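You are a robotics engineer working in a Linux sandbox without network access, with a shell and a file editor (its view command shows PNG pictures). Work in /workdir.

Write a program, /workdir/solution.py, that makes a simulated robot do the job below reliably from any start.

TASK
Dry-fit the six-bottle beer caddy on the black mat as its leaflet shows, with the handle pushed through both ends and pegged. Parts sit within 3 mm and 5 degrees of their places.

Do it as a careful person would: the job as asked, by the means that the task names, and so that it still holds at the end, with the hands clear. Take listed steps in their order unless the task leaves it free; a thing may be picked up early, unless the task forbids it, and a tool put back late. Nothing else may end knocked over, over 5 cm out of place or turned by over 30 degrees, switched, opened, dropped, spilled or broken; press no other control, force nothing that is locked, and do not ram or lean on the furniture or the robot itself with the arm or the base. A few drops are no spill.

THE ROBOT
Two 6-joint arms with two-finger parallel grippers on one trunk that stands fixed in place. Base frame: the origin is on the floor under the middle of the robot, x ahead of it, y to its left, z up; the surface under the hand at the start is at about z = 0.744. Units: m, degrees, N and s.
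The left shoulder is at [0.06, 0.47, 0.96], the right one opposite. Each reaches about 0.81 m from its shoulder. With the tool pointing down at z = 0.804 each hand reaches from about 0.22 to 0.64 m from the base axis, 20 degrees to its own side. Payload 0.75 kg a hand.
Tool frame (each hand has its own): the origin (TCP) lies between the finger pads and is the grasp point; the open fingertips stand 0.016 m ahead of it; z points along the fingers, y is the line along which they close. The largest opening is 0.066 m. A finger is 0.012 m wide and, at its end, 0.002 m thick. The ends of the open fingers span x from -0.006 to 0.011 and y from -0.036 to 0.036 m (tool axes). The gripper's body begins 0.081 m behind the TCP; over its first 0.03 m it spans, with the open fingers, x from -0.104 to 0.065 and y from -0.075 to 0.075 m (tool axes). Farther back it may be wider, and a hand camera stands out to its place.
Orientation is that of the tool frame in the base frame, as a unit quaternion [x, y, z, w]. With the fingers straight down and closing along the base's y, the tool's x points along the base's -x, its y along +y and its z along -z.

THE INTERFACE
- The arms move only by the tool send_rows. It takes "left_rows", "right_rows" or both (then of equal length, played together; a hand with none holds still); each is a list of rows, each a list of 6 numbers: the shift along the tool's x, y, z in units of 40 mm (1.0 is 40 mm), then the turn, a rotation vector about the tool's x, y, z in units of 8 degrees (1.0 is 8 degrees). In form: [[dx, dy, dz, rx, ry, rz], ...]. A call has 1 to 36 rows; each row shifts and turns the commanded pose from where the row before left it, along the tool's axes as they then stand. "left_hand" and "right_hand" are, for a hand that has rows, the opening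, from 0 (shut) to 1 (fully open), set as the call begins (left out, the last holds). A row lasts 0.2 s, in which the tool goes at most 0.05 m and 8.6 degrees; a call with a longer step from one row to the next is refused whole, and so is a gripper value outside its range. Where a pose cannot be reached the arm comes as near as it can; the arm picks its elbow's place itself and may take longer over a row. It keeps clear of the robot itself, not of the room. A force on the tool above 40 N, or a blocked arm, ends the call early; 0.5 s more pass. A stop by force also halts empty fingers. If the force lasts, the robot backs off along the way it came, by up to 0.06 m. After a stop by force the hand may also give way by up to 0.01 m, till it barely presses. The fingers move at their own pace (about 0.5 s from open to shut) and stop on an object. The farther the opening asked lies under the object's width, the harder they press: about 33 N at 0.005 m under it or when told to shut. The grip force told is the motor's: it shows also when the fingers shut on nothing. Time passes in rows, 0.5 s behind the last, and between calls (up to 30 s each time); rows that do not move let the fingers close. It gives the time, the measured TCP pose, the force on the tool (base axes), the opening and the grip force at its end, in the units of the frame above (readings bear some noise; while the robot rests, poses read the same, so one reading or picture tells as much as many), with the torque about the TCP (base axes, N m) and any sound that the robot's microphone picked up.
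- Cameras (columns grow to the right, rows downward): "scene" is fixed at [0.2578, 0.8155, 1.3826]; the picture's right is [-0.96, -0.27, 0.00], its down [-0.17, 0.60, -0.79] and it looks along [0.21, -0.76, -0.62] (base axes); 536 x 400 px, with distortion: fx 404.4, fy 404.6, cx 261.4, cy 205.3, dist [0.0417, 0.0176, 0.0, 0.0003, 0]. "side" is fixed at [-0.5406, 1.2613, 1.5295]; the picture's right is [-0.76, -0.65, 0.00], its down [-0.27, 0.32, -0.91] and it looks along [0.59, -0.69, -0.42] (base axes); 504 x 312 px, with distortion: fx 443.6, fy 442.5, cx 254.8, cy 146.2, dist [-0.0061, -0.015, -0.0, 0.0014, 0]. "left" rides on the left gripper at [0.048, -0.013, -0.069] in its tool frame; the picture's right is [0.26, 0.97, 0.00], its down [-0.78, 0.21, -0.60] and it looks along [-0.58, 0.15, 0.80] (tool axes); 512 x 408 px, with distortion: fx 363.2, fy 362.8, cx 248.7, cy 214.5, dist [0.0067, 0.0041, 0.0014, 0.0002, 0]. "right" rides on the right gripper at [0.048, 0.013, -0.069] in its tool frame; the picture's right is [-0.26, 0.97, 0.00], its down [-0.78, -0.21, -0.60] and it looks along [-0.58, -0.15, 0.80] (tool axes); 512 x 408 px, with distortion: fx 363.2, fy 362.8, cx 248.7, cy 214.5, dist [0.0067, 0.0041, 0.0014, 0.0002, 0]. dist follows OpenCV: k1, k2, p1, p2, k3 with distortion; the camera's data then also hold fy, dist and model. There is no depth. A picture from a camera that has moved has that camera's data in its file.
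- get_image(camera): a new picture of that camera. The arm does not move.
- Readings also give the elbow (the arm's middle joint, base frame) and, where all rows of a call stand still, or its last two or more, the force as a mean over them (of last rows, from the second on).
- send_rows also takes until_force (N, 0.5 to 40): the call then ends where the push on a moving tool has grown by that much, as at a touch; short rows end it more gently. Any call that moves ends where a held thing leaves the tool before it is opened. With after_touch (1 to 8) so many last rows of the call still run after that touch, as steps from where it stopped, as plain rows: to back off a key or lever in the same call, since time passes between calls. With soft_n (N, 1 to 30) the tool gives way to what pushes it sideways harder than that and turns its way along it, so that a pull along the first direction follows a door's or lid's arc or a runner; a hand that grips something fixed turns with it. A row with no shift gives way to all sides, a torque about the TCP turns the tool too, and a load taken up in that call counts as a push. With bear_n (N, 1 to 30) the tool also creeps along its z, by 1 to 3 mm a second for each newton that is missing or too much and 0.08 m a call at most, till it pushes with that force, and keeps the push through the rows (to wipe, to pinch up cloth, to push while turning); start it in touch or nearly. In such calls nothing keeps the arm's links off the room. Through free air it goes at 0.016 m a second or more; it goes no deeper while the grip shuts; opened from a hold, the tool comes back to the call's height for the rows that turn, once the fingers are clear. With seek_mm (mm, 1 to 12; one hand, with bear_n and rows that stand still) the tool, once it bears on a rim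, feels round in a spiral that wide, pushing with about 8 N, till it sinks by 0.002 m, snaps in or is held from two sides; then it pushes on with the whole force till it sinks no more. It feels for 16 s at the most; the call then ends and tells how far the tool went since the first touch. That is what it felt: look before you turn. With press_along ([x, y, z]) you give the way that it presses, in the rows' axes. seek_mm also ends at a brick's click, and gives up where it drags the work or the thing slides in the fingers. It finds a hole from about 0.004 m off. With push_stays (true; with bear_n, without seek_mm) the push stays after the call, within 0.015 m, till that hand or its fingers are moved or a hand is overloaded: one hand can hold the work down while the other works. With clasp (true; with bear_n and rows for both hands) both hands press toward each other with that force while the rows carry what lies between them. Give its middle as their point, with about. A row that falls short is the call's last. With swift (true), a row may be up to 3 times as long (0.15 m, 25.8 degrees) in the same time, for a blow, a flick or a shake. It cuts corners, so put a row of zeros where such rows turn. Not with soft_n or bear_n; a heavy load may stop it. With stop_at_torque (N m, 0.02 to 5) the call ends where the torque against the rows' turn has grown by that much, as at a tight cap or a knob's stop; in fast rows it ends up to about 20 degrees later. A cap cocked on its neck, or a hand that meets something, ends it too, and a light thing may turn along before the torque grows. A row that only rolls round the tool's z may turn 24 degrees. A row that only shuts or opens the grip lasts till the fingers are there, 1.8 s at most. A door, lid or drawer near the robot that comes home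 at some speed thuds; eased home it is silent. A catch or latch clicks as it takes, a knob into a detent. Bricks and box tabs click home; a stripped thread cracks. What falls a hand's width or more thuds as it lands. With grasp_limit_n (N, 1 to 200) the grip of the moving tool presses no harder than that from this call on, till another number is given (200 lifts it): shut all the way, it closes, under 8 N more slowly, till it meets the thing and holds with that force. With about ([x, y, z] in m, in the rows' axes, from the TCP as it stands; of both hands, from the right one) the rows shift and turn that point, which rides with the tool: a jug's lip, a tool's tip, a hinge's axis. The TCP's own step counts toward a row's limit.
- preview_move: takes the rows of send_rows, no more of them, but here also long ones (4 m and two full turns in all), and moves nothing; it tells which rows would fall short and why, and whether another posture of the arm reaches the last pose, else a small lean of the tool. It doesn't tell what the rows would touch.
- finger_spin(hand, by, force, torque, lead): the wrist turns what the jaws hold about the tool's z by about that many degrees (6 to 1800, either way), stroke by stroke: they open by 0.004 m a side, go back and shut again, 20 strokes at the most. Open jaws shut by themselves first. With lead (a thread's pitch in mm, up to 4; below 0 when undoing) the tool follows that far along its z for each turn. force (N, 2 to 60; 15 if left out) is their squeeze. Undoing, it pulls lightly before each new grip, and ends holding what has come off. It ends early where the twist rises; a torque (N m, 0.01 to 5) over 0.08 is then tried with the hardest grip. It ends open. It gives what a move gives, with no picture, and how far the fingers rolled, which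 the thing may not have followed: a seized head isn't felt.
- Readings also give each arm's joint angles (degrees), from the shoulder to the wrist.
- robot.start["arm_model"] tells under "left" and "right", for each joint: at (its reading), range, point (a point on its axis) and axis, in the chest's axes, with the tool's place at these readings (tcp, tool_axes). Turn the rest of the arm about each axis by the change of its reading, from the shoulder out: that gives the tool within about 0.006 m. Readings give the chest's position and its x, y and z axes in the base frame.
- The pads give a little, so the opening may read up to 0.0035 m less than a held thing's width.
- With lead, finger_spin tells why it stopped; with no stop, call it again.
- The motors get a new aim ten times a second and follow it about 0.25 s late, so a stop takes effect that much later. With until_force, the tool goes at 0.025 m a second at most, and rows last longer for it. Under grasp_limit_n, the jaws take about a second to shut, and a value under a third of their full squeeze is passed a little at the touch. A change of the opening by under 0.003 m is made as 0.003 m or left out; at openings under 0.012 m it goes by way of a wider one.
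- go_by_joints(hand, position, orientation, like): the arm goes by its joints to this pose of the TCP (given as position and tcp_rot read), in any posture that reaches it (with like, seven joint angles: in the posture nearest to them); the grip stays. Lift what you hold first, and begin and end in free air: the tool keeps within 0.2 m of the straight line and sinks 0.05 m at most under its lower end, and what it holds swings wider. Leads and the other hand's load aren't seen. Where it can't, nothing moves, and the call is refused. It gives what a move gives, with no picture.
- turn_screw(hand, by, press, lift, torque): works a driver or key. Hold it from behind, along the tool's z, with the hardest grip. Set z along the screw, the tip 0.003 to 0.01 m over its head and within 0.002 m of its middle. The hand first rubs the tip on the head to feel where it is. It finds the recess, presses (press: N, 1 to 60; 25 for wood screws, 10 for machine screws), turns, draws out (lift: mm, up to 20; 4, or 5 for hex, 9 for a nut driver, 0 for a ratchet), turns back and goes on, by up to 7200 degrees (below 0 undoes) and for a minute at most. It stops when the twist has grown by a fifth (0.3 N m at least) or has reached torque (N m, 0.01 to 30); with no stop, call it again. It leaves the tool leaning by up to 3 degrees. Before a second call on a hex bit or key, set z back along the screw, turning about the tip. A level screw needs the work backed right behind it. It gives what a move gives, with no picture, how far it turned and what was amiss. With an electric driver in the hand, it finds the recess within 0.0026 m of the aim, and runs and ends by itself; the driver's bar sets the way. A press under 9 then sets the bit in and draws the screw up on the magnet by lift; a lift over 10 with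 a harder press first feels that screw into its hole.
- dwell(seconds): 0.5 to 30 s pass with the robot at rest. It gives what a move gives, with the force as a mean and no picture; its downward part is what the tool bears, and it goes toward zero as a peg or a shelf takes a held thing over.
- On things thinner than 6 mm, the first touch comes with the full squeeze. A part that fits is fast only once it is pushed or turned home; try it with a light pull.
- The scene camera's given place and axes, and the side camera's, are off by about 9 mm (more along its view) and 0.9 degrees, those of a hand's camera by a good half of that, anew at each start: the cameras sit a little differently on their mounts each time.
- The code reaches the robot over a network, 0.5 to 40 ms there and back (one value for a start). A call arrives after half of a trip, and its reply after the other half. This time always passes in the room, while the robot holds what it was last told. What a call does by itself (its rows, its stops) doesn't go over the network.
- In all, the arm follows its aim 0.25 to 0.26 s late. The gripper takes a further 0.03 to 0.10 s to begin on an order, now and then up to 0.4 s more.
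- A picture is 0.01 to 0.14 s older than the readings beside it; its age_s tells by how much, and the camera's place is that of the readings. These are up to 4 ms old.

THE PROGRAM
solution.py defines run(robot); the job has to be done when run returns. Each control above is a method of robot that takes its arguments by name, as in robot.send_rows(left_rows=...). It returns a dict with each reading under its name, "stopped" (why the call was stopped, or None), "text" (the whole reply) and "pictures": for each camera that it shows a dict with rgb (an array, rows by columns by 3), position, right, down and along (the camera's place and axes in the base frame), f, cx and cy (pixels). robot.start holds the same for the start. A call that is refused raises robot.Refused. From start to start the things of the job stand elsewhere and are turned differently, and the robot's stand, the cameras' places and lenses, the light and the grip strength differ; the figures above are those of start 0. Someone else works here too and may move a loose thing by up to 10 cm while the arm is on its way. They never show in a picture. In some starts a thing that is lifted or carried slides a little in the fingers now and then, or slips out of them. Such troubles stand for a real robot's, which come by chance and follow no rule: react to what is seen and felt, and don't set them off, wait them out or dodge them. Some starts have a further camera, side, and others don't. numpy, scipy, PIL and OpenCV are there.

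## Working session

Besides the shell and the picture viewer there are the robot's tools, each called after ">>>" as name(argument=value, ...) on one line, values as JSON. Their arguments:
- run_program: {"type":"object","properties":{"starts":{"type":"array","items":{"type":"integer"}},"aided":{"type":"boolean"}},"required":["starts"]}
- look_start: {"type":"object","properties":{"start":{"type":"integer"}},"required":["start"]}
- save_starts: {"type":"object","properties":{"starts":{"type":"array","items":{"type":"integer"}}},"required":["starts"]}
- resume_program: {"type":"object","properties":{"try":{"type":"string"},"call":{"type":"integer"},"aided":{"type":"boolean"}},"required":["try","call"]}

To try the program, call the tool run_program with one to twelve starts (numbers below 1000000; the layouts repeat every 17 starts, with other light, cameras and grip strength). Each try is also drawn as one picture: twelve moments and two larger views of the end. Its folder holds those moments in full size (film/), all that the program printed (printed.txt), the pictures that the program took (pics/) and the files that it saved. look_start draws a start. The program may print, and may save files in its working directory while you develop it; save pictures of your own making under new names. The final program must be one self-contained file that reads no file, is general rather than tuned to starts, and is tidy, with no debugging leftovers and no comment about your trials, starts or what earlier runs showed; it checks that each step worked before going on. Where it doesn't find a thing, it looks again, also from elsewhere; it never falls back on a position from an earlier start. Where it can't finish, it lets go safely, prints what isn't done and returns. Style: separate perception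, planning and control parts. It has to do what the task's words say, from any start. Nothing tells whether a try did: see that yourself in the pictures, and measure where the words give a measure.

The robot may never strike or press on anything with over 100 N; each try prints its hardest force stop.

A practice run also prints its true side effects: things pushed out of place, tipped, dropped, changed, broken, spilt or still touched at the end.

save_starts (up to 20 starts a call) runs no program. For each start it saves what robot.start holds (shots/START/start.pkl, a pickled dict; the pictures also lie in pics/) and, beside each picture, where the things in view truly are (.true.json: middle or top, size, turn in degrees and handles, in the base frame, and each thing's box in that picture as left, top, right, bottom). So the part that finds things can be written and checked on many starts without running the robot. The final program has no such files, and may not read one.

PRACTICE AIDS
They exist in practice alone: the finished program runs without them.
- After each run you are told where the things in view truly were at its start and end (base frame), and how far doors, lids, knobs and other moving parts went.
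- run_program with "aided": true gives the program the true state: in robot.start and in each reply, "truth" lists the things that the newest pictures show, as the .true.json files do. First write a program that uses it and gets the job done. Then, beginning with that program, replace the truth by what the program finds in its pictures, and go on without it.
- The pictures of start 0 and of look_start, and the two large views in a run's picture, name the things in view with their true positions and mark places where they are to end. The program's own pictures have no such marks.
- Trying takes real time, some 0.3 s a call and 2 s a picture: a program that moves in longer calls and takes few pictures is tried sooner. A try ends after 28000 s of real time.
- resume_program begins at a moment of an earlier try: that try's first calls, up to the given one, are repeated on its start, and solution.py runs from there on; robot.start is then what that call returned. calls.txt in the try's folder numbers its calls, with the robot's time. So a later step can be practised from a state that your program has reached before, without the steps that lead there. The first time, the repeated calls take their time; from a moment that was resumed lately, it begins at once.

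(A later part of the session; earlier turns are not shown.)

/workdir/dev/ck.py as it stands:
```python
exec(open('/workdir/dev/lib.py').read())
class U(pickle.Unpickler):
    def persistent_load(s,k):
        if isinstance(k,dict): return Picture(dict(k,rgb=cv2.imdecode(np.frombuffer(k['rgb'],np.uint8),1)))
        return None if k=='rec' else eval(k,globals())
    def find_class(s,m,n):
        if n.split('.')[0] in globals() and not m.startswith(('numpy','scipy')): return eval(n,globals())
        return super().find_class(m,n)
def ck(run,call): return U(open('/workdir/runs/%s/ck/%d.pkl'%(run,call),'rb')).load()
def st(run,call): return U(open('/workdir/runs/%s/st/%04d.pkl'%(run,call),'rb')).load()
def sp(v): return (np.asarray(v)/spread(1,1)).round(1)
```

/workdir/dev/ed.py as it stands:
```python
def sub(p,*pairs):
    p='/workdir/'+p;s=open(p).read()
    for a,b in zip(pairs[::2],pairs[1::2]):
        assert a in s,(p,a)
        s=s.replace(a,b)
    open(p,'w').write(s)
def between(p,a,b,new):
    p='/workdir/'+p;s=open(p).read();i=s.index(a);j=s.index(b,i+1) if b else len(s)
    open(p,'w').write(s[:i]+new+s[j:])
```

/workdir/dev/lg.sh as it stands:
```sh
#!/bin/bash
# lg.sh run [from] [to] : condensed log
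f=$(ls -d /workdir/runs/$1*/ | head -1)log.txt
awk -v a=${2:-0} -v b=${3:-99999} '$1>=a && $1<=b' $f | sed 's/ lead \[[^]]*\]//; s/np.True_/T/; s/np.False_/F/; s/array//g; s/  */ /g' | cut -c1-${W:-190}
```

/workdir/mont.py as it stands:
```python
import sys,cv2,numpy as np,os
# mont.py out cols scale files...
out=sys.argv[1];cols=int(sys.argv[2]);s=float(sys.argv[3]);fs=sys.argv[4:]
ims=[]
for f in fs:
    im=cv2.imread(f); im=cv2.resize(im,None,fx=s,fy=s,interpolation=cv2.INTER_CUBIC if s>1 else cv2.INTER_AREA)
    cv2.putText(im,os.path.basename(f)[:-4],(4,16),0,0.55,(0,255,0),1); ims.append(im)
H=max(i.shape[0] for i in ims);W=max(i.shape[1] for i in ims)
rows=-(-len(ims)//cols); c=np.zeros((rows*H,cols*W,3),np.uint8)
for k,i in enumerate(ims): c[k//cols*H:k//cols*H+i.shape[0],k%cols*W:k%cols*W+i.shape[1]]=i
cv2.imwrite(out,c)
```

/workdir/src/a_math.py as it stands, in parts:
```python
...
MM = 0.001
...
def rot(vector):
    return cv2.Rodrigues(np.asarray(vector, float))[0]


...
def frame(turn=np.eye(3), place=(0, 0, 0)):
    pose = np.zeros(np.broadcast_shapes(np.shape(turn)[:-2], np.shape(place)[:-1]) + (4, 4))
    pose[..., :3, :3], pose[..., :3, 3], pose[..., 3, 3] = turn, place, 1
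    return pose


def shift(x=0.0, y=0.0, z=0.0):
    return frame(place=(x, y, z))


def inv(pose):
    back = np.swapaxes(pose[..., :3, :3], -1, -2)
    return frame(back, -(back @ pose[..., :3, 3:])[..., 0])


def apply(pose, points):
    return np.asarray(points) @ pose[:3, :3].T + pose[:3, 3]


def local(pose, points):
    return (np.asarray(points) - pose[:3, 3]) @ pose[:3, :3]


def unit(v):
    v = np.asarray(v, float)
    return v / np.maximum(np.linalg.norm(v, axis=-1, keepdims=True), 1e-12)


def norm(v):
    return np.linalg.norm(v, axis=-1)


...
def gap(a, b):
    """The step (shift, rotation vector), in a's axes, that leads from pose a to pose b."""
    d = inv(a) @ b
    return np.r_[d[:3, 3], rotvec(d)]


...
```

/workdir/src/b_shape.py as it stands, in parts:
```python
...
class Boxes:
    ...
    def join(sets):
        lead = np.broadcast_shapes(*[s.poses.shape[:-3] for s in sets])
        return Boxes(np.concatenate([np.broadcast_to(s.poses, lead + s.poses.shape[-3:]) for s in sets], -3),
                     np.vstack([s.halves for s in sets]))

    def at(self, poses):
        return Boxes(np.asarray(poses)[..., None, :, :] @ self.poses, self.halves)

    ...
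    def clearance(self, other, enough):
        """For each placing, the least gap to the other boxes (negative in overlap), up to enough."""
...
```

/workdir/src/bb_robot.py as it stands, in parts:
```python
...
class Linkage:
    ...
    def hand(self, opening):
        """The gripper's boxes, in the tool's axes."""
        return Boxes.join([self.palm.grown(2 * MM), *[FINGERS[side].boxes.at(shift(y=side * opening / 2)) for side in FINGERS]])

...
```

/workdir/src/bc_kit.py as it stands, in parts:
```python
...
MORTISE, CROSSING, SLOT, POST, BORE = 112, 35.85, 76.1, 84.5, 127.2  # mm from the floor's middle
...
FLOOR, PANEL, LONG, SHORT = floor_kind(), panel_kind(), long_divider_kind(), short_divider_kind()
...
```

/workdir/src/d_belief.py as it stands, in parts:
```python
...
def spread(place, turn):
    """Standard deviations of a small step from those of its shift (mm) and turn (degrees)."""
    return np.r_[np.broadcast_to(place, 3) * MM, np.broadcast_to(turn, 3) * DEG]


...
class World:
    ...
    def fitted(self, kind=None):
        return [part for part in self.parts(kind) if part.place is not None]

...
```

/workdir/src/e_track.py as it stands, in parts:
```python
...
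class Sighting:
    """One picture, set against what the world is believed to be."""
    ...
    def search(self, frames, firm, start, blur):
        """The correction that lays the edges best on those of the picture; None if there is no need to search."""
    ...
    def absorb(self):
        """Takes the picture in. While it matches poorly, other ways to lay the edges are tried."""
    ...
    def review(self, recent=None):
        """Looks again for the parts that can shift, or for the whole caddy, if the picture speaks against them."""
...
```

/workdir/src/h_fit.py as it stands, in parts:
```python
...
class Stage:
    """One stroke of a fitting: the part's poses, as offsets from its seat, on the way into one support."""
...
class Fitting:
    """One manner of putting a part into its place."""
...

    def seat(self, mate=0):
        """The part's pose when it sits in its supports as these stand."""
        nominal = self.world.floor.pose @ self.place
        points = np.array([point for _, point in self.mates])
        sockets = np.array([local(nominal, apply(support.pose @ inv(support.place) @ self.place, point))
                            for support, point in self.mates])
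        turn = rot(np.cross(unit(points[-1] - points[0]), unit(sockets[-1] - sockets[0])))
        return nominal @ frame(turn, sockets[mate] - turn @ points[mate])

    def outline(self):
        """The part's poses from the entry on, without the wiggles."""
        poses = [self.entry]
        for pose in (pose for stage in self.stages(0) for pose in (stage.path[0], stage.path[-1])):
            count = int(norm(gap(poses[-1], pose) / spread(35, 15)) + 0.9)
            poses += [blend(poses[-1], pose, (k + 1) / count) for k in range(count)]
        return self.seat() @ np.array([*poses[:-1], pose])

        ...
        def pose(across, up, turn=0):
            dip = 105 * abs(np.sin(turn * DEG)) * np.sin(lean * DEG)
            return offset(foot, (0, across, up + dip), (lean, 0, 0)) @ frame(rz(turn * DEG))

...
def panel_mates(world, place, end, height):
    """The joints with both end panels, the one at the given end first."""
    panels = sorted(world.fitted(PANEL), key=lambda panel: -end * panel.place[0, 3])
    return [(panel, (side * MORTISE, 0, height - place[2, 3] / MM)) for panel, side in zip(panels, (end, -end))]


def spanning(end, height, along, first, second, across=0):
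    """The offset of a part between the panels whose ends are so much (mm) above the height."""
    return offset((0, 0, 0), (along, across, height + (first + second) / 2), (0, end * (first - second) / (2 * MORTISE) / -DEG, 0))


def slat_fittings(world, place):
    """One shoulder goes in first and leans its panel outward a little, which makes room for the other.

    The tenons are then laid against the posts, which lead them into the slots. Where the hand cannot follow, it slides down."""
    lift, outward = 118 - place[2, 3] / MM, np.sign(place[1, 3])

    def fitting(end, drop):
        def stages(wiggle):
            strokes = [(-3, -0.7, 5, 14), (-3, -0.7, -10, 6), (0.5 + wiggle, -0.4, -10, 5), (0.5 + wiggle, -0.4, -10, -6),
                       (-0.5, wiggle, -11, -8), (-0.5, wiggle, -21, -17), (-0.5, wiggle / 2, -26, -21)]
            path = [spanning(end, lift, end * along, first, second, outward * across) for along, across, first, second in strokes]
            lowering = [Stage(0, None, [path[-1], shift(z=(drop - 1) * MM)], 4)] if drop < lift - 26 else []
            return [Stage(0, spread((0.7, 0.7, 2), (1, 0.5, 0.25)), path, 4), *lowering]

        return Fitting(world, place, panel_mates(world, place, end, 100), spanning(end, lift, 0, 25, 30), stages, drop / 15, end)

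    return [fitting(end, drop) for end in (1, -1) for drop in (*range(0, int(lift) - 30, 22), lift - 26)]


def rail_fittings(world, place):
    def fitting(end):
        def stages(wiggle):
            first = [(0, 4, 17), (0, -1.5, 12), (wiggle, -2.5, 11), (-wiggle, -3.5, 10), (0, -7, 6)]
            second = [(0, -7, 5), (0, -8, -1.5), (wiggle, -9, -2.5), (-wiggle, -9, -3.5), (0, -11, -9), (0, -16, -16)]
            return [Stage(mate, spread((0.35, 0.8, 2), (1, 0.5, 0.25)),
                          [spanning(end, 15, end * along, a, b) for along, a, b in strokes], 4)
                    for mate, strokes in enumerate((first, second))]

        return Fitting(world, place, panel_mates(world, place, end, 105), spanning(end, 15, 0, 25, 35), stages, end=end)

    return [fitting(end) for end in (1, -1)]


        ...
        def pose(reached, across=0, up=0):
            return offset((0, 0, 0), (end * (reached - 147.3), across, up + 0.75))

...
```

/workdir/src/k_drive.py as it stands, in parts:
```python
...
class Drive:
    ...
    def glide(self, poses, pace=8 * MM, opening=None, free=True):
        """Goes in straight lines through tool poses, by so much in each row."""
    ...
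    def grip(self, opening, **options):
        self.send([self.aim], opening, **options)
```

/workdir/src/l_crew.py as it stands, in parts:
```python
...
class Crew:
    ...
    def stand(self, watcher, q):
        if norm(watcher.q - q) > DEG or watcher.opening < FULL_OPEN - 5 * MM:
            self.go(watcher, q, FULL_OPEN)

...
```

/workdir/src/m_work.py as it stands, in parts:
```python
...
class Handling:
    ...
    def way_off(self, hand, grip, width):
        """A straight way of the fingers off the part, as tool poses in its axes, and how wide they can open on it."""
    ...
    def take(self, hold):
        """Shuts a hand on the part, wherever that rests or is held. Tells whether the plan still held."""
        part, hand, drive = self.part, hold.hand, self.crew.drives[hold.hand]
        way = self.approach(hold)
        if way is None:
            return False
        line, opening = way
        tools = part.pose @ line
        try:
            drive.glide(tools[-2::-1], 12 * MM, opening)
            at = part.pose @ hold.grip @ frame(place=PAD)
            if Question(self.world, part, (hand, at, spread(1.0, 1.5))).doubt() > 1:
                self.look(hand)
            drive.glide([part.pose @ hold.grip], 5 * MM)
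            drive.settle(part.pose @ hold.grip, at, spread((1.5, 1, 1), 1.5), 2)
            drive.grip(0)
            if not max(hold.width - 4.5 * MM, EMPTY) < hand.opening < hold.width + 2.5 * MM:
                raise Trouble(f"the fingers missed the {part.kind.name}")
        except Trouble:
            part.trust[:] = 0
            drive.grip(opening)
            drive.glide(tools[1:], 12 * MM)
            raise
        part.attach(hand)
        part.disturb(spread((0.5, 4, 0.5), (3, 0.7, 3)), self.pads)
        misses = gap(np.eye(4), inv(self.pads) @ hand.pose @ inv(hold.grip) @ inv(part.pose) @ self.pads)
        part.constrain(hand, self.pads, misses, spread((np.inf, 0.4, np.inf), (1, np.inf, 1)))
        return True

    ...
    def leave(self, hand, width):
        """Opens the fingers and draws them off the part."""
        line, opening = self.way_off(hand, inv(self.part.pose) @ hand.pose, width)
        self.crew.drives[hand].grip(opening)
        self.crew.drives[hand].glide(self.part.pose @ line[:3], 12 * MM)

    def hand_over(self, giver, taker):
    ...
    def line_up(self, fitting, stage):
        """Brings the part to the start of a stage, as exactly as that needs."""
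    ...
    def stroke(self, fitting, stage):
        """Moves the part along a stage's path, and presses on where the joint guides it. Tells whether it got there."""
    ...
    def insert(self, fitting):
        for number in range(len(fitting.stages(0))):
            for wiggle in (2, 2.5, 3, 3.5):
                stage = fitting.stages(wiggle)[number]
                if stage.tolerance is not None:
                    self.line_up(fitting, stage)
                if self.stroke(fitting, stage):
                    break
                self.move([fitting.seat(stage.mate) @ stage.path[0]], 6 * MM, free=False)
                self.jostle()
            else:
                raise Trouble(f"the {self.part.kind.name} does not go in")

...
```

View /workdir/v/a.png

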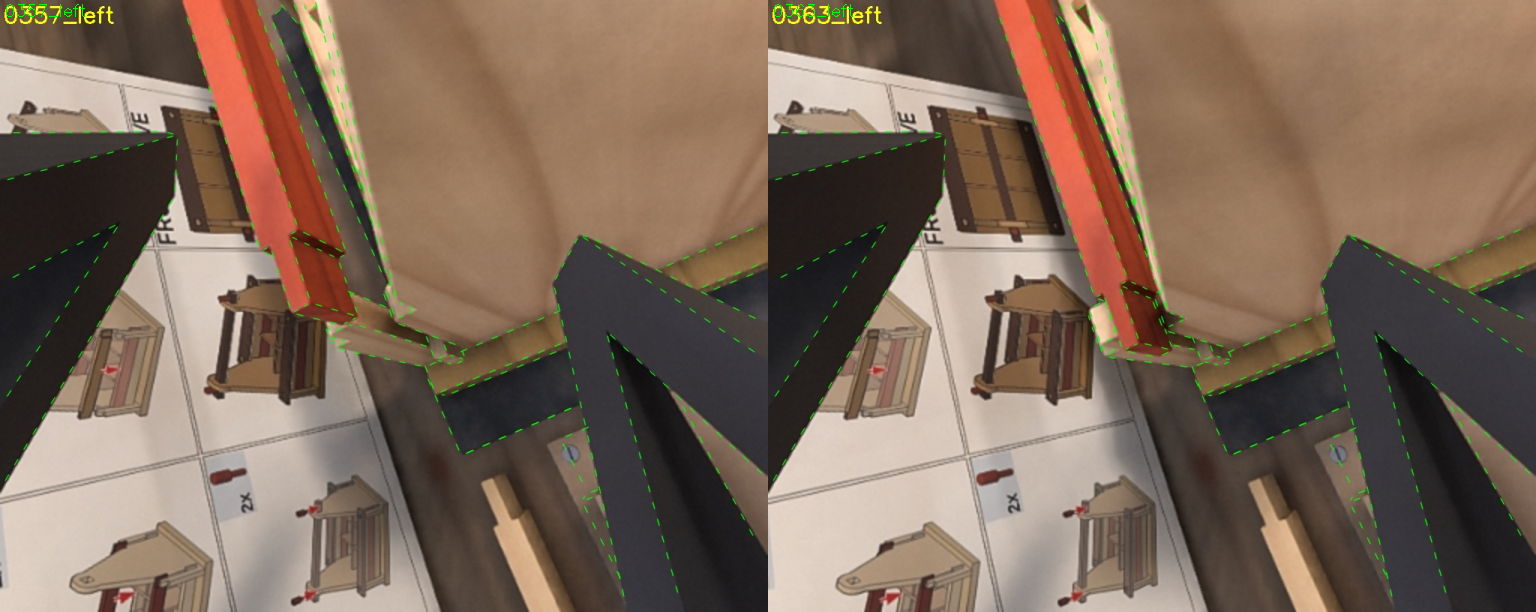

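```bash
cd /workdir && cat > dev/strokes.py <<'EOF'
import sys,re,glob
kind=sys.argv[1]
for run in sys.argv[2:]:
    on=False
    for l in open('/workdir/runs/%s/log.txt'%run):
        m=re.search(r' fit (\w+) fitting ([\d.]+) (\w+) c\[(.*?)\] tilt (\d+)',l)
        if m:
            on=re.search(kind,m[1]) is not None
            if on: print(run[-7:],l[:5],m[1],'f',m[2],m[3],' '.join(m[4].split()),'tilt',m[5])
            s=''
        if not on: continue
        if 'settle ->' in l: s=' '.join(l.split('->')[1].split())
        if 'glide ->' in l: g=' '.join(l.split('err')[1].split(' w ')[0].split())
        if 'remainder ->' in l: print('    ',l[:5],'settle',s,'| err',g,'|',' '.join(l.split('->')[1].split()));s=''
        if ' fit ->' in l or 'fit TROUBLE' in l: on=False
EOF
python3 dev/strokes.py slat 020_start13 020_start7 022_start35 | sed 's/ of 4.0 astray/ a/' | cut -c1-150
```

```text
start13  271  pale_slat0 f 4.5 right 125. -0. -7. tilt 67
      283  settle (False, array([ 0.1, -0.6, 0. , 0.2, -0.5, 0.3])) | err [0.2 0. 2.4] 0.4 lead [ 0.05 -0.39 -0.33 0.23 -0. 0.34] F [ 3. -0. 5.] | 2.7
start13  293  pale_slat1 f 1.5 left -1. 0. 7. tilt 23
      306  settle (False, array([ 0.5, -0.7, 1.2, -1.3, 0.2, 0.1])) | err [1.9 2.6 0.5] 0.4 lead [ 0.08 -0.76 0.55 0.54 -0.82 -0.43] F [-1. 1. 3.] | 0
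      308  settle  | err [1. 0.3 1.8] 0.3 lead [ 0.18 -0.6 0.27 0.13 -0.36 -0.3 ] F [-14. 12. 4.] | 1.3 a 1.1 off [ 0.4 0.8 1.1 -0. 0.1 0.1]
start13  328  red_slat0 f 2.7 right -125. 0. 9. tilt 66
      340  settle (False, array([ 0.7, 1.1, 0.2, 0.2, -0.5, -0.5])) | err [-0.5 1. -0.6] 0.3 lead [ 0.01 -0.68 -0.1 0.1 -0.05 0.25] F [-15. -5. 4.] | 
      348  settle (True, array([-0.3, -0.4, 0.4, 0.1, 0.4, -0.1])) | err [-1.2 0.3 -2. ] 0.5 lead [ 0.06 -0.41 -0.92 -0.33 0.3 0.77] F [-11. -3. 4.] |
start13  359  red_slat1 f 0.0 left -1. 0. 6. tilt 22
      373  settle (False, array([ 0.2, 0.9, 2.4, -1.9, -0.6, -0.3])) | err [1.2 1.8 1.6] 0.6 lead [ 0.06 -0.59 0.09 0.47 -0.65 -0.53] F [-6. 6. 2.] | 
      375  settle  | err [ 0.1 -4. 8.7] 0.9 lead [-0.07 -0.05 -0.75 -0.01 -0.04 -0.23] F [ 1. -2. 6.] | 12.2 a 4.4 off [2.7 0.7 8.7 0.5 1.8 0. ]
start13  378  red_slat1 f 2.7 left 1. 1. 4. tilt 26
      389  settle (False, array([ -1.7, -4.5, -13.8, 0.3, 0.5, -0.1])) | err [ 2.9 -1.4 12.1] 1.4 lead [ 0.28 0.48 -1.24 -0.14 0.38 0.11] F [-19. 17. 
      399  settle (False, array([ -0.3, -3.1, -11.4, -0.8, 0.9, 0. ])) | err [ 3.9 -0.7 12.4] 1.4 lead [ 0.43 0.29 -0.78 -0.15 0.05 0.25] F [-18. 16. 
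      409  settle (False, array([ -0.7, -4. , -10.4, -0.9, 0.4, -0.3])) | err [ 2.6 -0.4 10.2] 1.3 lead [ 0.34 0.58 -1.69 -0. 0.86 0.27] F [-20. 17. -
      419  settle (False, array([ -0.7, -4.1, -13.9, -1.2, 0.9, 0. ])) | err [ 2.5 -0.8 11.3] 1.1 lead [ 0.37 0.21 -0.77 -0.09 0.07 0.36] F [-21. 18. 
start13  422  red_slat1 f 2.7 left 1. 1. 8. tilt 25
      432  settle (False, array([ -0.1, -3.8, -12.4, -0.9, 0.7, -0.2])) | err [ 3.7 0.2 12.2] 1.5 lead [ 0.5 0.76 -1.74 -0.35 0.56 0.56] F [-16. 14. -
      442  settle (False, array([ 0. , -3.3, -12. , -0.6, 0.8, 0. ])) | err [ 3.8 -0.5 12.8] 1.5 lead [ 0.43 0.52 -1.17 -0.11 0.27 0.27] F [-22. 18. -
      451  settle (False, array([ 1. , -2.9, -7.9, -0.6, 0.5, -0.3])) | err [ 2.6 0.1 12.9] 1.4 lead [ 0.39 0.88 -1.78 -0.06 0.75 0.38] F [-17. 15. -1
      460  settle (False, array([ 0.2, -3. , -9. , -0.9, 0.6, -0.1])) | err [ 1.2 0.7 12.5] 1.3 lead [ 0.34 1.14 -2.29 0. 0.8 0.46] F [-20. 17. -2.] |
start13  463  red_slat1 f 0.0 left 2. 1. 8. tilt 26
      470  settle (True, array([-0.7, 0.1, -0.7, 0.2, 0.3, 0. ])) | err [ 0.9 -0.6 1.9] 0.3 lead [ 0.24 -0.21 -1.26 -0.17 -0.03 -0.05] F [-14. 12. 0.]
      472  settle  | err [-0. -1.2 1.6] 0.3 lead [-0.23 -0.56 0.28 0.52 -0.64 -0.63] F [-1. -1. 5.] | 2.5 a 0.9 off [-0.3 0.1 1.1 -0.2 0.7 0.3]
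start13  494  pale_slat2 f 0.0 right -125. -0. 8. tilt 75
      503  settle (True, array([ 0.4, -0.2, -0.7, -1.1, 0.1, 0.3])) | err [0.1 2.6 4. ] 0.7 lead [ 0.02 -0.35 0.14 -0.09 -0.56 0.23] F [-0. -1. 6.] | 
      512  settle (True, array([-0.5, 0.1, 2.3, -0. , -0. , -0. ])) | err [ 0.1 4.6 10.5] 1.2 lead [-0.18 0.21 -0.62 -0.99 -0.18 0.6 ] F [6. 2. 6.] | 
      520  settle (True, array([ 0.5, 0.8, 0.7, 0.2, -0.3, 0.1])) | err [-1. 2.7 5. ] 0.4 lead [-0.1 0.1 -0.96 -0.11 0.02 0.5 ] F [3. 0. 5.] | 4.6 a 1
      526  settle (True, array([-0. , 0.7, 0.3, 0. , 0.1, -0.1])) | err [-0.5 1.4 4.3] 0.8 lead [ 0.02 0.13 -1.35 -0.5 0.11 1.25] F [4. 0. 4.] | 4.9 a
start13  529  pale_slat2 f 1.0 right 124. -0. 9. tilt 72
      536  settle (True, array([-0.1, 0.1, 0.2, -0.5, -0.1, -0. ])) | err [-0.2 0.5 1.1] 0.1 lead [ 0.19 -0.26 -0.77 -0.3 -0.28 0.63] F [5. 2. 4.] | 0
start13  558  pale_slat3 f 0.0 right -1. 0. 7. tilt 22
      568  settle (True, array([ 0.4, 0.8, -0.9, -0.2, -0. , -0.1])) | err [ 2.2 -0.9 4.9] 0.8 lead [ 0.08 -0.46 -0.98 0.12 -0.17 -0.36] F [-18. -19. 
      577  settle (False, array([ 1.7, 1.6, -0.4, -0.2, -0.1, -0.1])) | err [ 2.1 -0.5 1.2] 0.4 lead [ 0.11 -0.61 -0.61 0.11 -0.31 -0.22] F [-13. -14.
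      579  settle  | err [ 0.4 -0.5 1.4] 0.4 lead [-0.03 -0.71 0.57 0.55 -0.96 -0.68] F [3. 3. 6.] | 1.7 a 2.3 off [ 2.1 0.7 1.3 -0. -0.2 -0.2]
_start7  288  pale_slat0 f 4.5 right -122. -0. -9. tilt 59
      300  settle (False, array([ 0.1, 0.8, 2.8, 0.2, 0. , -0. ])) | err [0.2 2.2 1. ] 0.3 lead [-0.06 -1.02 0.9 0.54 -0.55 -0.52] F [6. 0. 5.] | 2.6 
_start7  326  pale_slat1 f 1.5 right -125. -0. -8. tilt 60
      339  settle (False, array([ 0.2, 0.1, 1.4, -0.5, -0.1, -0. ])) | err [-0.2 3.4 2.5] 0.3 lead [-0.15 -0.5 0.45 0.79 -0.24 -0.47] F [4. 0. 5.] | 5
      347  settle (True, array([-0.3, -0.5, 1.6, 0.2, 0.1, 0.1])) | err [-0.6 3.3 3.3] 0.3 lead [-0.14 -0.66 0.69 0.92 -0.55 -0.64] F [5. 0. 6.] | 3.6
      349  settle  | err [ 0.4 -0.2 4.5] 0.5 lead [ 0.18 -0.16 -1.06 0.45 -0.4 0.15] F [-19. -7. 6.] | 5.9 a 2.5 off [ 1.8 1.3 5.4 0.2 0.2 -0.2]
      351  settle  | err [ 0.4 -0.2 4.5] 0.5 lead [ 0.18 -0.16 -1.06 0.45 -0.4 0.15] F [-19. -7. 6.] | 4.9 a 2.6 off [ 1.7 1.5 4.7 0.2 0.1 -0.3]
      353  settle  | err [ 0.4 -0.2 4.5] 0.5 lead [ 0.18 -0.16 -1.06 0.45 -0.4 0.15] F [-19. -7. 6.] | 4.3 a 2.8 off [ 1.9 1.7 3.9 0.1 -0.2 -0.3]
      355  settle  | err [ 0.4 -0.2 4.5] 0.5 lead [ 0.18 -0.16 -1.06 0.45 -0.4 0.15] F [-19. -7. 6.] | 8.4 a 2.7 off [1.8 0.4 6.7 0.4 0.9 0.1]
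      358  settle  | err [ 1.9 -1.6 5.6] 0.5 lead [ 0.39 -0.47 -0.38 0.42 -0.83 -0.17] F [-27. -10. 8.] | 6.3 a 1.7 off [ 1.8 0.8 5.6 0.2 -0.3 -0. ]
      360  settle  | err [ 1.9 -1.6 5.6] 0.5 lead [ 0.39 -0.47 -0.38 0.42 -0.83 -0.17] F [-27. -10. 8.] | 5.4 a 1.5 off [ 1.8 0.7 4.6 0.2 -0.4 -0. ]
      362  settle  | err [ 1.9 -1.6 5.6] 0.5 lead [ 0.39 -0.47 -0.38 0.42 -0.83 -0.17] F [-27. -10. 8.] | 5.5 a 1.5 off [ 1.7 0.6 5. 0.4 -0.3 -0. ]
      364  settle  | err [ 1.9 -1.6 5.6] 0.5 lead [ 0.39 -0.47 -0.38 0.42 -0.83 -0.17] F [-27. -10. 8.] | 5.6 a 1.6 off [ 1.7 0.4 5.3 0.3 -0.2 -0.1]
      367  settle  | err [ 1.4 -1.7 5.3] 0.5 lead [ 0.36 -0.28 -0.83 0.38 -0.63 0.1 ] F [-25. -9. 8.] | 5.8 a 1.8 off [ 2. 1.2 3.9 0.3 -1. -0.2]
      369  settle  | err [ 1.4 -1.7 5.3] 0.5 lead [ 0.36 -0.28 -0.83 0.38 -0.63 0.1 ] F [-25. -9. 8.] | 5.4 a 1.6 off [ 1.6 1.1 4.4 0.2 -0.5 -0.1]
      371  settle  | err [ 1.4 -1.7 5.3] 0.5 lead [ 0.36 -0.28 -0.83 0.38 -0.63 0.1 ] F [-25. -9. 8.] | 5.1 a 1.8 off [ 1.7 1. 4.6 0.1 -0.3 -0.1]
      373  settle  | err [ 1.4 -1.7 5.3] 0.5 lead [ 0.36 -0.28 -0.83 0.38 -0.63 0.1 ] F [-25. -9. 8.] | 4.8 a 2.3 off [ 2. 1. 4.6 -0. -0.1 -0.1]
      376  settle  | err [ 0.9 -1.8 4.5] 0.6 lead [ 0.39 -0.28 -1.14 0.06 -0.61 0.24] F [-26. -9. 8.] | 5.3 a 1.7 off [ 2. 1. 4.4 0.4 -0.5 0.1]
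      378  settle  | err [ 0.9 -1.8 4.5] 0.6 lead [ 0.39 -0.28 -1.14 0.06 -0.61 0.24] F [-26. -9. 8.] | 4.3 a 2.0 off [ 1.8 1.3 4. 0.3 -0.1 0.1]
      380  settle  | err [ 0.9 -1.8 4.5] 0.6 lead [ 0.39 -0.28 -1.14 0.06 -0.61 0.24] F [-26. -9. 8.] | 4.6 a 2.1 off [ 2. 1. 4.4 0.1 -0.1 0. ]
      382  settle  | err [ 0.9 -1.8 4.5] 0.6 lead [ 0.39 -0.28 -1.14 0.06 -0.61 0.24] F [-26. -9. 8.] | 4.6 a 2.0 off [ 1.9 0.9 4.6 0.2 -0. 0. ]
_start7  385  pale_slat1 f 4.5 right 126. 0. 9. tilt 65
      396  settle (False, array([-1.6, -0.2, 0.1, -0.4, -0.1, 0.5])) | err [-1.5 0.2 -3.6] 0.2 lead [ 0.1 -0.55 -1.14 -0.09 0.17 0.87] F [15. 3. -0.] 
_start7  415  pale_slat2 f 4.5 left 18. -0. 7. tilt 14
      427  settle (False, array([-0.7, -0.1, -2.2, -0.4, 0.3, 0.2])) | err [1.2 0.5 1.8] 0.3 lead [ 0.31 -0.37 -1.13 -0.17 -0. -0.07] F [-19. 17. -0.]
_start7  449  red_slat0 f 2.7 right -125. 0. -10. tilt 58
      461  settle (False, array([-0. , 1.1, 3.5, 0.2, 0.1, 0.1])) | err [ 1.9 2.4 17.5] 1.8 lead [ 0.1 -2. 0.98 -0.68 -0.49 -0.14] F [28. 7. 1.] | 22.
      471  settle (False, array([ 1.1, 1.1, 0.1, 0.2, 0. , -0.1])) | err [ 3.7 0.4 18.9] 1.9 lead [ 0.3 -1.91 0.81 -0.31 -0.37 -0.03] F [29. 7. -1.] |
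      480  settle (True, array([ 0.8, 0.1, -0.5, -0.6, -0.3, -0. ])) | err [-1.7 1.4 -1.7] 0.5 lead [-0. -2.57 -0.22 0.2 -0.2 0.1 ] F [33. 9. -7.] | -
_start7  493  red_slat1 f 0.0 left 1. -0. 6. tilt 22
      506  settle (False, array([-1.6, -0. , -2.1, -0.3, 0.3, -0.2])) | err [1.1 0.2 3.4] 0.5 lead [-0.02 -0.5 -0.08 0.55 -0.12 -0.2 ] F [ 3. -3. 5.] 
      508  settle  | err [0.5 0.9 0.4] 0.4 lead [ 0.21 -0.49 -0.7 0.1 0.31 0.01] F [-13. 13. 2.] | 0.6 a 1.7 off [-1.8 1.1 -0.1 0.9 0.4 0.2]
_start7  540  pale_slat3 f 1.0 right -124. -0. -9. tilt 59
      548  settle (True, array([ 0.7, -0.6, 0.3, -0.5, 0.3, 0. ])) | err [-0.1 3.2 6. ] 0.9 lead [-0.02 -2.28 0.72 -0.22 -0.47 -0.44] F [30. 9. -3.] |
      557  settle (True, array([-0.1, -0.6, -0.2, 0.5, -0.5, -0.1])) | err [-0.8 3.3 5.9] 0.9 lead [-0.08 -2.57 0.97 0.34 -0.67 -0.3 ] F [29. 7. -3.] 
      565  settle (True, array([ 0.4, 0.6, -0.7, -0.2, -0. , -0. ])) | err [-0.1 3.9 6.5] 0.7 lead [-0.15 -2.71 1.44 0.42 -0.69 -0.99] F [29. 7. -2.] 
      572  settle (True, array([-0.1, -0.3, -0. , 0.2, 0. , 0.1])) | err [-0.5 3.9 6.6] 0.8 lead [-0.14 -2.72 1.29 0.25 -0.69 -0.65] F [29. 7. -3.] | 
_start7  575  pale_slat3 f 1.0 right 125. 0. 9. tilt 57
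      584  settle (True, array([ 0.7, 0.8, 0.7, -0.2, 0.3, -0.2])) | err [0.1 1.7 4.1] 0.8 lead [ 0.06 -2.66 1.16 -0.21 -0.56 -0.52] F [24. 5. -3.] | 
      590  settle (True, array([-0.3, 0.2, 1.4, 0. , 0.3, -0. ])) | err [0.2 2.6 5.9] 1.0 lead [ 0. -2.79 1.69 0.11 -0.79 -0.72] F [29. 7. -3.] | 9.2 
      596  settle (True, array([ 0.7, -0.1, 1.8, -0.2, -0.1, -0.1])) | err [-0.6 4.4 7.1] 0.9 lead [-0.25 -2.38 1. 0.2 -0.26 -0.34] F [29. 8. -3.] | 1
      606  settle (False, array([-0.6, -1.5, 1.2, -0.3, 0.2, 0.1])) | err [0.1 2.9 7.6] 0.9 lead [-0.05 -2.44 1.1 -0.02 -0.58 -0.71] F [ 4. 1. -1.] | 
start35  215  pale_slat1 f 4.5 right -124. 0. 8. tilt 66
      225  settle [ 0. 0.4 1.9 0.7 -0.1 0.2] | err [0.1 3. 6. ] 0.9 lead [-0.04 -0.29 0.04 0.09 -0.36 -0. ] F [ 3. -1. 5.] | 9.2 a 1.0 off [ 0.3 -0.5 
      235  settle [ 0.1 -2.2 -2.7 0. 1. -0.1] | err [-1.4 3. 2.7] 0.6 lead [-0.1 -0.39 0.08 0.05 -0.32 -0.17] F [-3. -2. 7.] | 5.4 a 1.9 off [ 0.5 -1.
start35  258  pale_slat1 f 4.5 right -125. 0. -10. tilt 59
      270  settle [ 0.3 0.6 2.6 0.2 -0.5 0.2] | err [0.1 2.2 3.8] 0.6 lead [-0.07 -0.35 -0.23 0.37 -0.23 -0.05] F [ 1. -0. 4.] | 3.9 a 0.7 off [ 0.8 -
start35  292  pale_slat2 f 4.5 left 18. -0. 6. tilt 16
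      301  settle [-0.5 -0.1 -0.1 -0.4 0.3 0. ] | err [0.8 0.7 1.6] 0.3 lead [-0.01 -0.31 -0.4 0.3 -0.01 0.26] F [-9. 9. 4.] | 10.3 a 2.1 off [-1.2 1.
      309  settle [-0. 0.2 0.5 0.4 -0.1 0.1] | err [0.9 0.6 3.2] 0.3 lead [-0.06 -0.47 0.04 0.55 -0.51 -0.09] F [-1. 2. 4.] | 3.0 a 1.3 off [-0.1 1.2 
start35  332  red_slat0 f 2.7 right -124. 0. 10. tilt 66
      344  settle [ 1.2 -0.7 -1.1 0.1 -0.3 0.1] | err [-0.2 3.4 4.7] 0.8 lead [-0.06 -0.45 -0.14 -0.09 -0.31 0.02] F [12. 2. 4.] | 6.2 a 1.0 off [ 0.1
      353  settle [1.1 1.2 2. 0.6 0.2 0. ] | err [-0.4 5.6 10.2] 0.9 lead [-0.31 -0.17 -0.35 -0.06 0.03 -0.2 ] F [2. 0. 5.] | 23.5 a 6.6 off [-6.3 0.4
      363  settle [-0.7 -2. -1.8 -0.2 0.3 0.1] | err [0.4 2.9 3.6] 0.7 lead [-0.01 -2.25 0.18 0.12 -0.29 -0.24] F [24. 6. -5.] | 2.8 a 0.5 off [0.1 0.
start35  390  red_slat1 f 0.0 left -19. -0. 5. tilt 30
      398  settle [-0.4 -0.6 -2.1 0. 0. 0.1] | err [2.2 1. 0.8] 0.4 lead [-0.01 -0.81 0.49 0.96 -0.54 -0.78] F [ 3. -2. 4.] | 0.1 a 3.8 off [-1.4 2.6 
      400  settle  | err [ 1.4 -0.5 1.6] 0.5 lead [ 0.16 -0.79 0.38 0.28 -0.39 -0.53] F [-2. 2. 4.] | 1.8 a 1.6 off [ 0.7 1. 1.3 -0.3 -0.3 0.2]
start35  446  pale_slat3 f 1.0 right -125. -0. 9. tilt 81
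      454  settle [ 0.1 0.6 0.5 0.1 -0. 0.1] | err [-0.9 0.2 -0.7] 0.1 lead [ 0.01 -0.4 -0.55 0.21 0.06 0.18] F [5. 0. 2.] | 8.6 a 3.1 off [-0.2 -2.2 
      462  settle [ 0.7 -0.4 -0.6 -0.3 0.2 -0. ] | err [-0.3 0.9 2.9] 0.5 lead [ 0.01 -0.1 -0.47 0.33 -0.04 0.17] F [ 0. -1. 4.] | 3.5 a 0.8 off [ 0.1
start35  547  pale_slat0 f 0.0 right -1. 0. 8. tilt 15
      562  settle [-1.7 0.2 1.2 -0.6 -0.6 0.1] | err [ 1. -0.8 2.6] 0.1 lead [ 0.01 -0.63 0.06 0.34 -0.71 0.1 ] F [-5. -5. 3.] | 2.6 a 2.4 off [0.3 1.
      564  settle  | err [1.2 0.8 2.9] 0.5 lead [ 0.13 -0.51 -0.81 -0.12 -0.09 0.54] F [-18. -17. -1.] | 3.6 a 2.5 off [-1. 1.7 2.5 0.1 0.5 0.4]
```

```bash
cd /workdir && sed -n 1,112p src/bb_robot.py | grep -v "^$" | sed -n '1,40p;85,112p'; cat > dev/t_far.py <<'EOF'
exec(open('/workdir/dev/ck.py').read())
run=sys.argv[1]
for c in map(int,sys.argv[2:]):
    W,name,pic,b=st(run,c);S=Sighting(W,name,pic);S.absorb();S.review(b);h=b.parent;out=''
    for P in W.fitted(PANEL):
        s=np.sign(local(b.pose,P.pose[:3,3])[0]);F=P.pose@inv(P.place)
        t=local(F,apply(b.pose,np.array([s*.112,0,0])))/MM
        near=norm(h.pose[:3,3]-apply(b.pose,np.array([s*.112,0,0])))<.05
        out+=' | %s x %.1f y %.1f bottom %.1f lean %.1f'%('grip' if near else 'free',abs(t[0])-112,abs(t[1])-76.1,t[2]-13,sp(gap(P.place,P.value))[3]*np.sign(P.place[0,3]))
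        if near:
            tips=np.array([local(F,apply(h.pose,np.array([x,0,TIP]))) for x in (-.006,.006)])/MM if 'TIP' in globals() else 0
            out+=' tips %s clear %.1f'%(np.abs(tips)[:,[0,2]].round(1).tolist() if 'TIP' in globals() else '',h.linkage.hand(h.opening).at(h.pose).clearance(P.boxes,.02)/MM)
    print(c,out)
EOF
sed -i 's/^run=/TIP=.016\nrun=/' dev/t_far.py; python3 dev/t_far.py 022_start35 225 235 270 344 353 363 454 462
```

```text
# ---------------------------------------------------------------- the robot
FULL_OPEN, EMPTY = 66 * MM, 1.2 * MM
PAD = np.array([3.5, 0, 11]) * MM  # the middle of the patch with which the fingers hold, in the tool's axes
FINGER_ROOTS = {side: Boxes.spanning((-30, 28, *sorted([side * 4, side * 27]), -72, -36)) for side in (1, -1)}
def finger_shape(side):
    """One finger, with the inner edge of its tip at y = 0."""
    def flanks(z):
        return -1.3 - 0.38 * (16 - z), 8.55 + 0.185 * (16 - z)
    def faces(x, z):
        return side * 0.1085 * (16 - z), side * (1.15 + 0.438 * (16 - z) + 0.18 * (x - 3.2))
    def section(x0, x1, z):
        return [(x, faces(x, z)[k], z) for x, k in ((x0, 0), (x1, 0), (x1, 1), (x0, 1))]
    apex, root = -1.6, -36
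    (a0, b0), (a1, b1), (a2, b2) = flanks(16), flanks(apex), flanks(root)
    levels = [16, 11, 5, -3, -17, root]
    slices = [(*flanks(z0), *sorted([faces(0, z1)[0], faces(flanks(z0)[1], z0)[1]]), z0, z1)
              for z1, z0 in zip(levels, levels[1:])]
    shape = Shape([Taper(section(a0, b0, 16), section(a1, b1, apex)),
                   Taper(section(a1, 2, apex), section(a2, a2 + 2 - a1, root)),
                   Taper(section(2, b1, apex), section(b2 + 2 - b1, b2, root))],
                  boxes=Boxes.join([Boxes.spanning(*slices), FINGER_ROOTS[side]]))
    z = shape.edges[:, :2, 2]
    outer = (np.ptp(z, axis=1) > MM) | (z[:, 0] > 0.01)
    shape.edges, shape.soft = shape.edges[outer], shape.soft[outer]
    return shape
FINGERS = {side: finger_shape(side) for side in (1, -1)}
class Linkage:
    """The geometry of one arm. Joint angles are six numbers, or rows of them."""
    UPPER, FOREARM, HAND = np.array([0.0595, 0, 0.3]), 0.3, 0.1997
    LIMITS = np.array([[-110, 110], [-95, 68], [20, 165], [-168, 168], [14, 121], [-168, 168]]) * DEG
    LINKS = [Boxes.spanning((-30, 30, -50, 50, -30, 310), (0, 85, -55, 55, 270, 330)),
             Boxes.spanning((-30, 30, -50, 50, -25, 90), (-30, 30, -32, 32, 90, 200), (-30, 30, -42, 42, 200, 320)),
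             Boxes.spanning((-30, 55, -36, 36, -20, 45))]
    def __init__(self, name):
        side = 1 if name == "left" else -1
        self.shoulder = np.array([0.06, 0.47 * side, 0.96])
        self.signs = np.array([-side, 1, 1, -side, 1, -side], float)
        self.palm = Boxes.spanning((-30, 30, -75, 75, -102, -72), (-27, 27, -36, 36, -160, -102),
                                   (25, 66, *sorted([-side * 1, -side * 25]), -95, -67),
                                   (-105, -57, -23, 23, -137, -81), (-60, -25, -20, 20, -150, -100))
    def links(self, q):
        return Boxes.join([boxes.at(pose) for boxes, pose in zip(self.LINKS, self.frames(q))])
TRUNK = Boxes.spanning((-300, 188, -620, 620, 700, 836), (-260, -140, -60, 60, 836, 1700), (-200, 40, -110, 110, 1450, 1700),
                       (-30, 150, 380, 560, 836, 915), (-30, 150, -560, -380, 836, 915))
225  | grip x -3.5 y 1.0 bottom 90.3 lean 0.4 tips [[110.9, 118.1], [115.5, 107.0]] clear -1.1 | free x -0.7 y 0.1 bottom 88.1 lean 1.9
235  | grip x -4.0 y -0.6 bottom 86.9 lean 1.2 tips [[109.7, 114.6], [114.5, 103.6]] clear -2.7 | free x -0.8 y 0.4 bottom 84.4 lean 1.6
270  | grip x -2.2 y 1.0 bottom 87.7 lean 0.1 tips [[122.6, 99.8], [116.6, 110.1]] clear 1.3 | free x -1.1 y 0.9 bottom 82.9 lean 1.8
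344  | grip x -3.5 y 0.9 bottom 88.4 lean 0.2 tips [[110.2, 118.2], [114.9, 107.2]] clear -1.0 | free x -0.4 y -0.0 bottom 85.2 lean 1.9
353  | grip x -7.2 y 0.6 bottom 95.0 lean -0.3 tips [[106.8, 124.2], [111.3, 113.1]] clear 4.5 | free x 5.9 y 2.6 bottom 102.6 lean 0.8
363  | grip x -2.7 y 2.0 bottom 86.6 lean -0.2 tips [[110.3, 116.6], [115.4, 105.7]] clear -2.2 | free x -0.4 y 1.1 bottom 81.7 lean 2.0
454  | grip x -0.3 y -0.4 bottom 84.4 lean 0.0 tips [[117.6, 114.9], [119.3, 103.0]] clear 1.0 | free x -0.2 y -2.1 bottom 87.6 lean 0.2
462  | grip x -1.4 y 0.4 bottom 86.4 lean 0.0 tips [[116.0, 117.3], [118.2, 105.5]] clear 0.3 | free x -0.4 y 0.7 bottom 82.4 lean 1.1
```

```bash
cd /workdir && cat > /tmp/e.py <<'EOF'
exec(open('/workdir/dev/ed.py').read())
between('src/h_fit.py','def slat_fittings','def rail_fittings','''def slat_fittings(world, place):
    """One shoulder goes in first and leans its panel outward as far as the other needs room. The slat is then drawn back,
    and its tenons are laid against the posts, which lead them into the slots. Where the hand cannot follow, it slides down."""
    lift, outward = 118 - place[2, 3] / MM, np.sign(place[1, 3])

    def fitting(end, drop):
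        def stages(wiggle):
            spare = made.span() / MM - 2 * MORTISE
            ahead, back = 0.5 + wiggle - spare, -1.5 - spare
            strokes = [(min(-5, ahead), -0.3, 5, 14), (min(-5, ahead), -0.3, -10, 6), (ahead, 0, -10, 5), (ahead, 0, -10, -6),
                       (back, wiggle, -11, -8), (back, wiggle, -21, -17), (back, wiggle * 0.8, -26, -21)]
            path = [spanning(end, lift, end * along, first, second, outward * across) for along, across, first, second in strokes]
            seated = shift(x=-end * spare / 2 * MM, z=(drop - 1) * MM)
            lowering = [Stage(0, None, [path[-1], seated], 4)] if drop < lift - 26 else []
            return [Stage(0, spread((0.7, 0.7, 2), (1, 0.5, 0.25)), path, 4), *lowering]

        made = Fitting(world, place, panel_mates(world, place, end, 100), spanning(end, lift, 0, 25, 30), stages, drop / 15, end)
        return made

    return [fitting(end, drop) for end in (1, -1) for drop in (*range(0, int(lift) - 30, 22), lift - 26)]


''')
between('src/h_fit.py','    def seat(self, mate=0):','    def outline(self):','''    def sockets(self):
        """Where the joints are as the supports stand, in the axes of the place."""
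        return np.array([local(self.world.floor.pose @ self.place, apply(support.pose @ inv(support.place) @ self.place, point))
                         for support, point in self.mates])

    def span(self):
        return norm(np.diff(self.sockets(), axis=0)[0])

    def seat(self, mate=0):
        """The part's pose when it sits in its supports as these stand."""
        points, sockets = np.array([point for _, point in self.mates]), self.sockets()
        turn = rot(np.cross(unit(points[-1] - points[0]), unit(sockets[-1] - sockets[0])))
        return self.world.floor.pose @ self.place @ frame(turn, sockets[mate] - turn @ points[mate])

''')
sub('src/m_work.py','''                stage = fitting.stages(wiggle)[number]
                if stage.tolerance is not None:
                    self.line_up(fitting, stage)
                if self.stroke(fitting, stage):
''','''                if fitting.stages(wiggle)[number].tolerance is not None:
                    self.line_up(fitting, fitting.stages(wiggle)[number])
                stage = fitting.stages(wiggle)[number]
                if self.stroke(fitting, stage):
''','''        self.crew.drives[hand].grip(opening)
        self.crew.drives[hand].glide(self.part.pose @ line[:3], 12 * MM)
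''','''        drive.grip(opening)
        if hand.opening < opening - 2 * MM:  # the fingers are wedged in a gap
            drive.grip(hand.opening - 3.2 * MM)
        drive.glide(self.part.pose @ line[:3], 12 * MM)
''','''        line, opening = self.way_off(hand, inv(self.part.pose) @ hand.pose, width)
''','''        drive, (line, opening) = self.crew.drives[hand], self.way_off(hand, inv(self.part.pose) @ hand.pose, width)
''')
EOF
python3 /tmp/e.py; grep -n "def unit" -A3 src/a_math.py; W=330 dev/lg.sh 022_start35 187 196 | grep "best -> \[\|seek\|sweep\|inspect p" | cut -c1-300; ls runs/022_start35/st | sed -n '/^018/,/^020/p' | tr '\n' ' '; W=330 dev/lg.sh 022_start35 0 17 | grep "best -> \[\|seek\|sweep\|inspect p" | cut -c1-300
```

```text
71:def unit(v):
72-    v = np.asarray(v, float)
73-    return v / np.maximum(np.linalg.norm(v, axis=-1, keepdims=True), 1e-12)
74-
 187 254 seek pale_slat0
 189 257 best -> [498. 444. 774.] x[-0.97 -0.11 -0.22] z[ 0.01 -0.91 0.41] score 158 wit 0 [(149, 403), (0, 0)]
 189 257 inspect pale_slat0 trust [0. 0.]
 193 264 best -> [586. 430. 751.] x[-1. -0. 0.05] z[ 0. -1. -0.] score 545 wit 1 [(53, 487), (0, 0), (448, 1155)]
 193 264 inspect pale_slat0 trust [0. 0.]
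 195 270 best -> [563. 428. 747.] x[ 1. 0. -0.] z[-0. 0.96 0.29] score 743 wit 2 [(9, 459), (0, 0), (243, 1318), (502, 1735)]
 195 270 inspect pale_slat0 trust [1. 0.]
 196 273 seek -> (True, '[563. 428. 745.] x[ 1. 0. -0.01] z[0. 0.97 0.26]')
0180.pkl 0182.pkl 0184.pkl 0187.pkl 0188.pkl 0189.pkl 0193.pkl 0195.pkl 0196.pkl 0198.pkl 0200.pkl  3 11 inspect pale_slat2 trust [3. 0.05]
 5 13 seek pale_slat0
 5 18 best -> [406. 423. 753.] x[-1. -0. -0.] z[ 0. -0.64 0.77] score 409 wit 2 [(-13, 322), (0, 0), (0, 0), (103, 289), (0, 0), (286, 631)]
 5 18 inspect pale_slat0 trust [0. 0.]
 7 28 best -> [410. 424. 752.] x[-1. -0. -0.] z[ 0. -0.66 0.75] score 449 wit 2 [(30, 389), (0, 0), (0, 0), (122, 276), (0, 0), (225, 596), (70, 871)]
 7 28 inspect pale_slat0 trust [0. 0.]
 9 41 best -> [444. 429. 752.] x[-1. -0. -0.02] z[ 0. -1. -0.04] score 922 wit 2 [(49, 457), (0, 1), (0, 0), (-35, 126), (0, 0), (-51, 211), (268, 857), (602, 1406)]
 9 41 sweep 382
 11 53 best -> [395. 429. 748.] x[1. 0. 0.02] z[-0. 1. 0.04] score 822 wit 2 [(83, 439), (0, 0), (0, 0), (-36, 117), (0, 0), (-90, 383), (299, 1048), (508, 1278), (0, 0)]
 11 53 sweep 293
 13 64 best -> [340. 429. 750.] x[ 1. -0. -0.02] z[-0. -1. -0.04] score 590 wit 2 [(47, 469), (0, 0), (0, 0), (-42, 160), (0, 0), (-77, 362), (278, 952), (323, 1112), (0, 0), (0, 0)]
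 13 64 sweep 253
 16 76 best -> [498. 429. 748.] x[-1. -0. -0.01] z[ 0. -1. -0.03] score 589 wit 2 [(78, 479), (-9, 36), (0, 0), (-51, 238), (0, 0), (-76, 298), (167, 670), (504, 1102), (0, 0), (-52, 404), (0, 0)]
 16 76 sweep 193
```

```bash
cd /workdir && cd runs/022_start35/ov && python3 /workdir/mont.py /workdir/v/a.png 3 0.55 0009_left.jpg 0011_left.jpg 0189_side.jpg 0193_left.jpg 0195_left.jpg 0196_left.jpg; ls 00[01]* 018[89]* 019*
```

```text
0000_regain.jpg
0003_left.jpg
0003_regain.jpg
0005_left.jpg
0007_left.jpg
0009_left.jpg
0011_left.jpg
0013_left.jpg
0016_right.jpg
0019_left.jpg
0188_scene.jpg
0189_side.jpg
0193_left.jpg
0195_left.jpg
0196_left.jpg
0196_regain.jpg
0198_left.jpg
```

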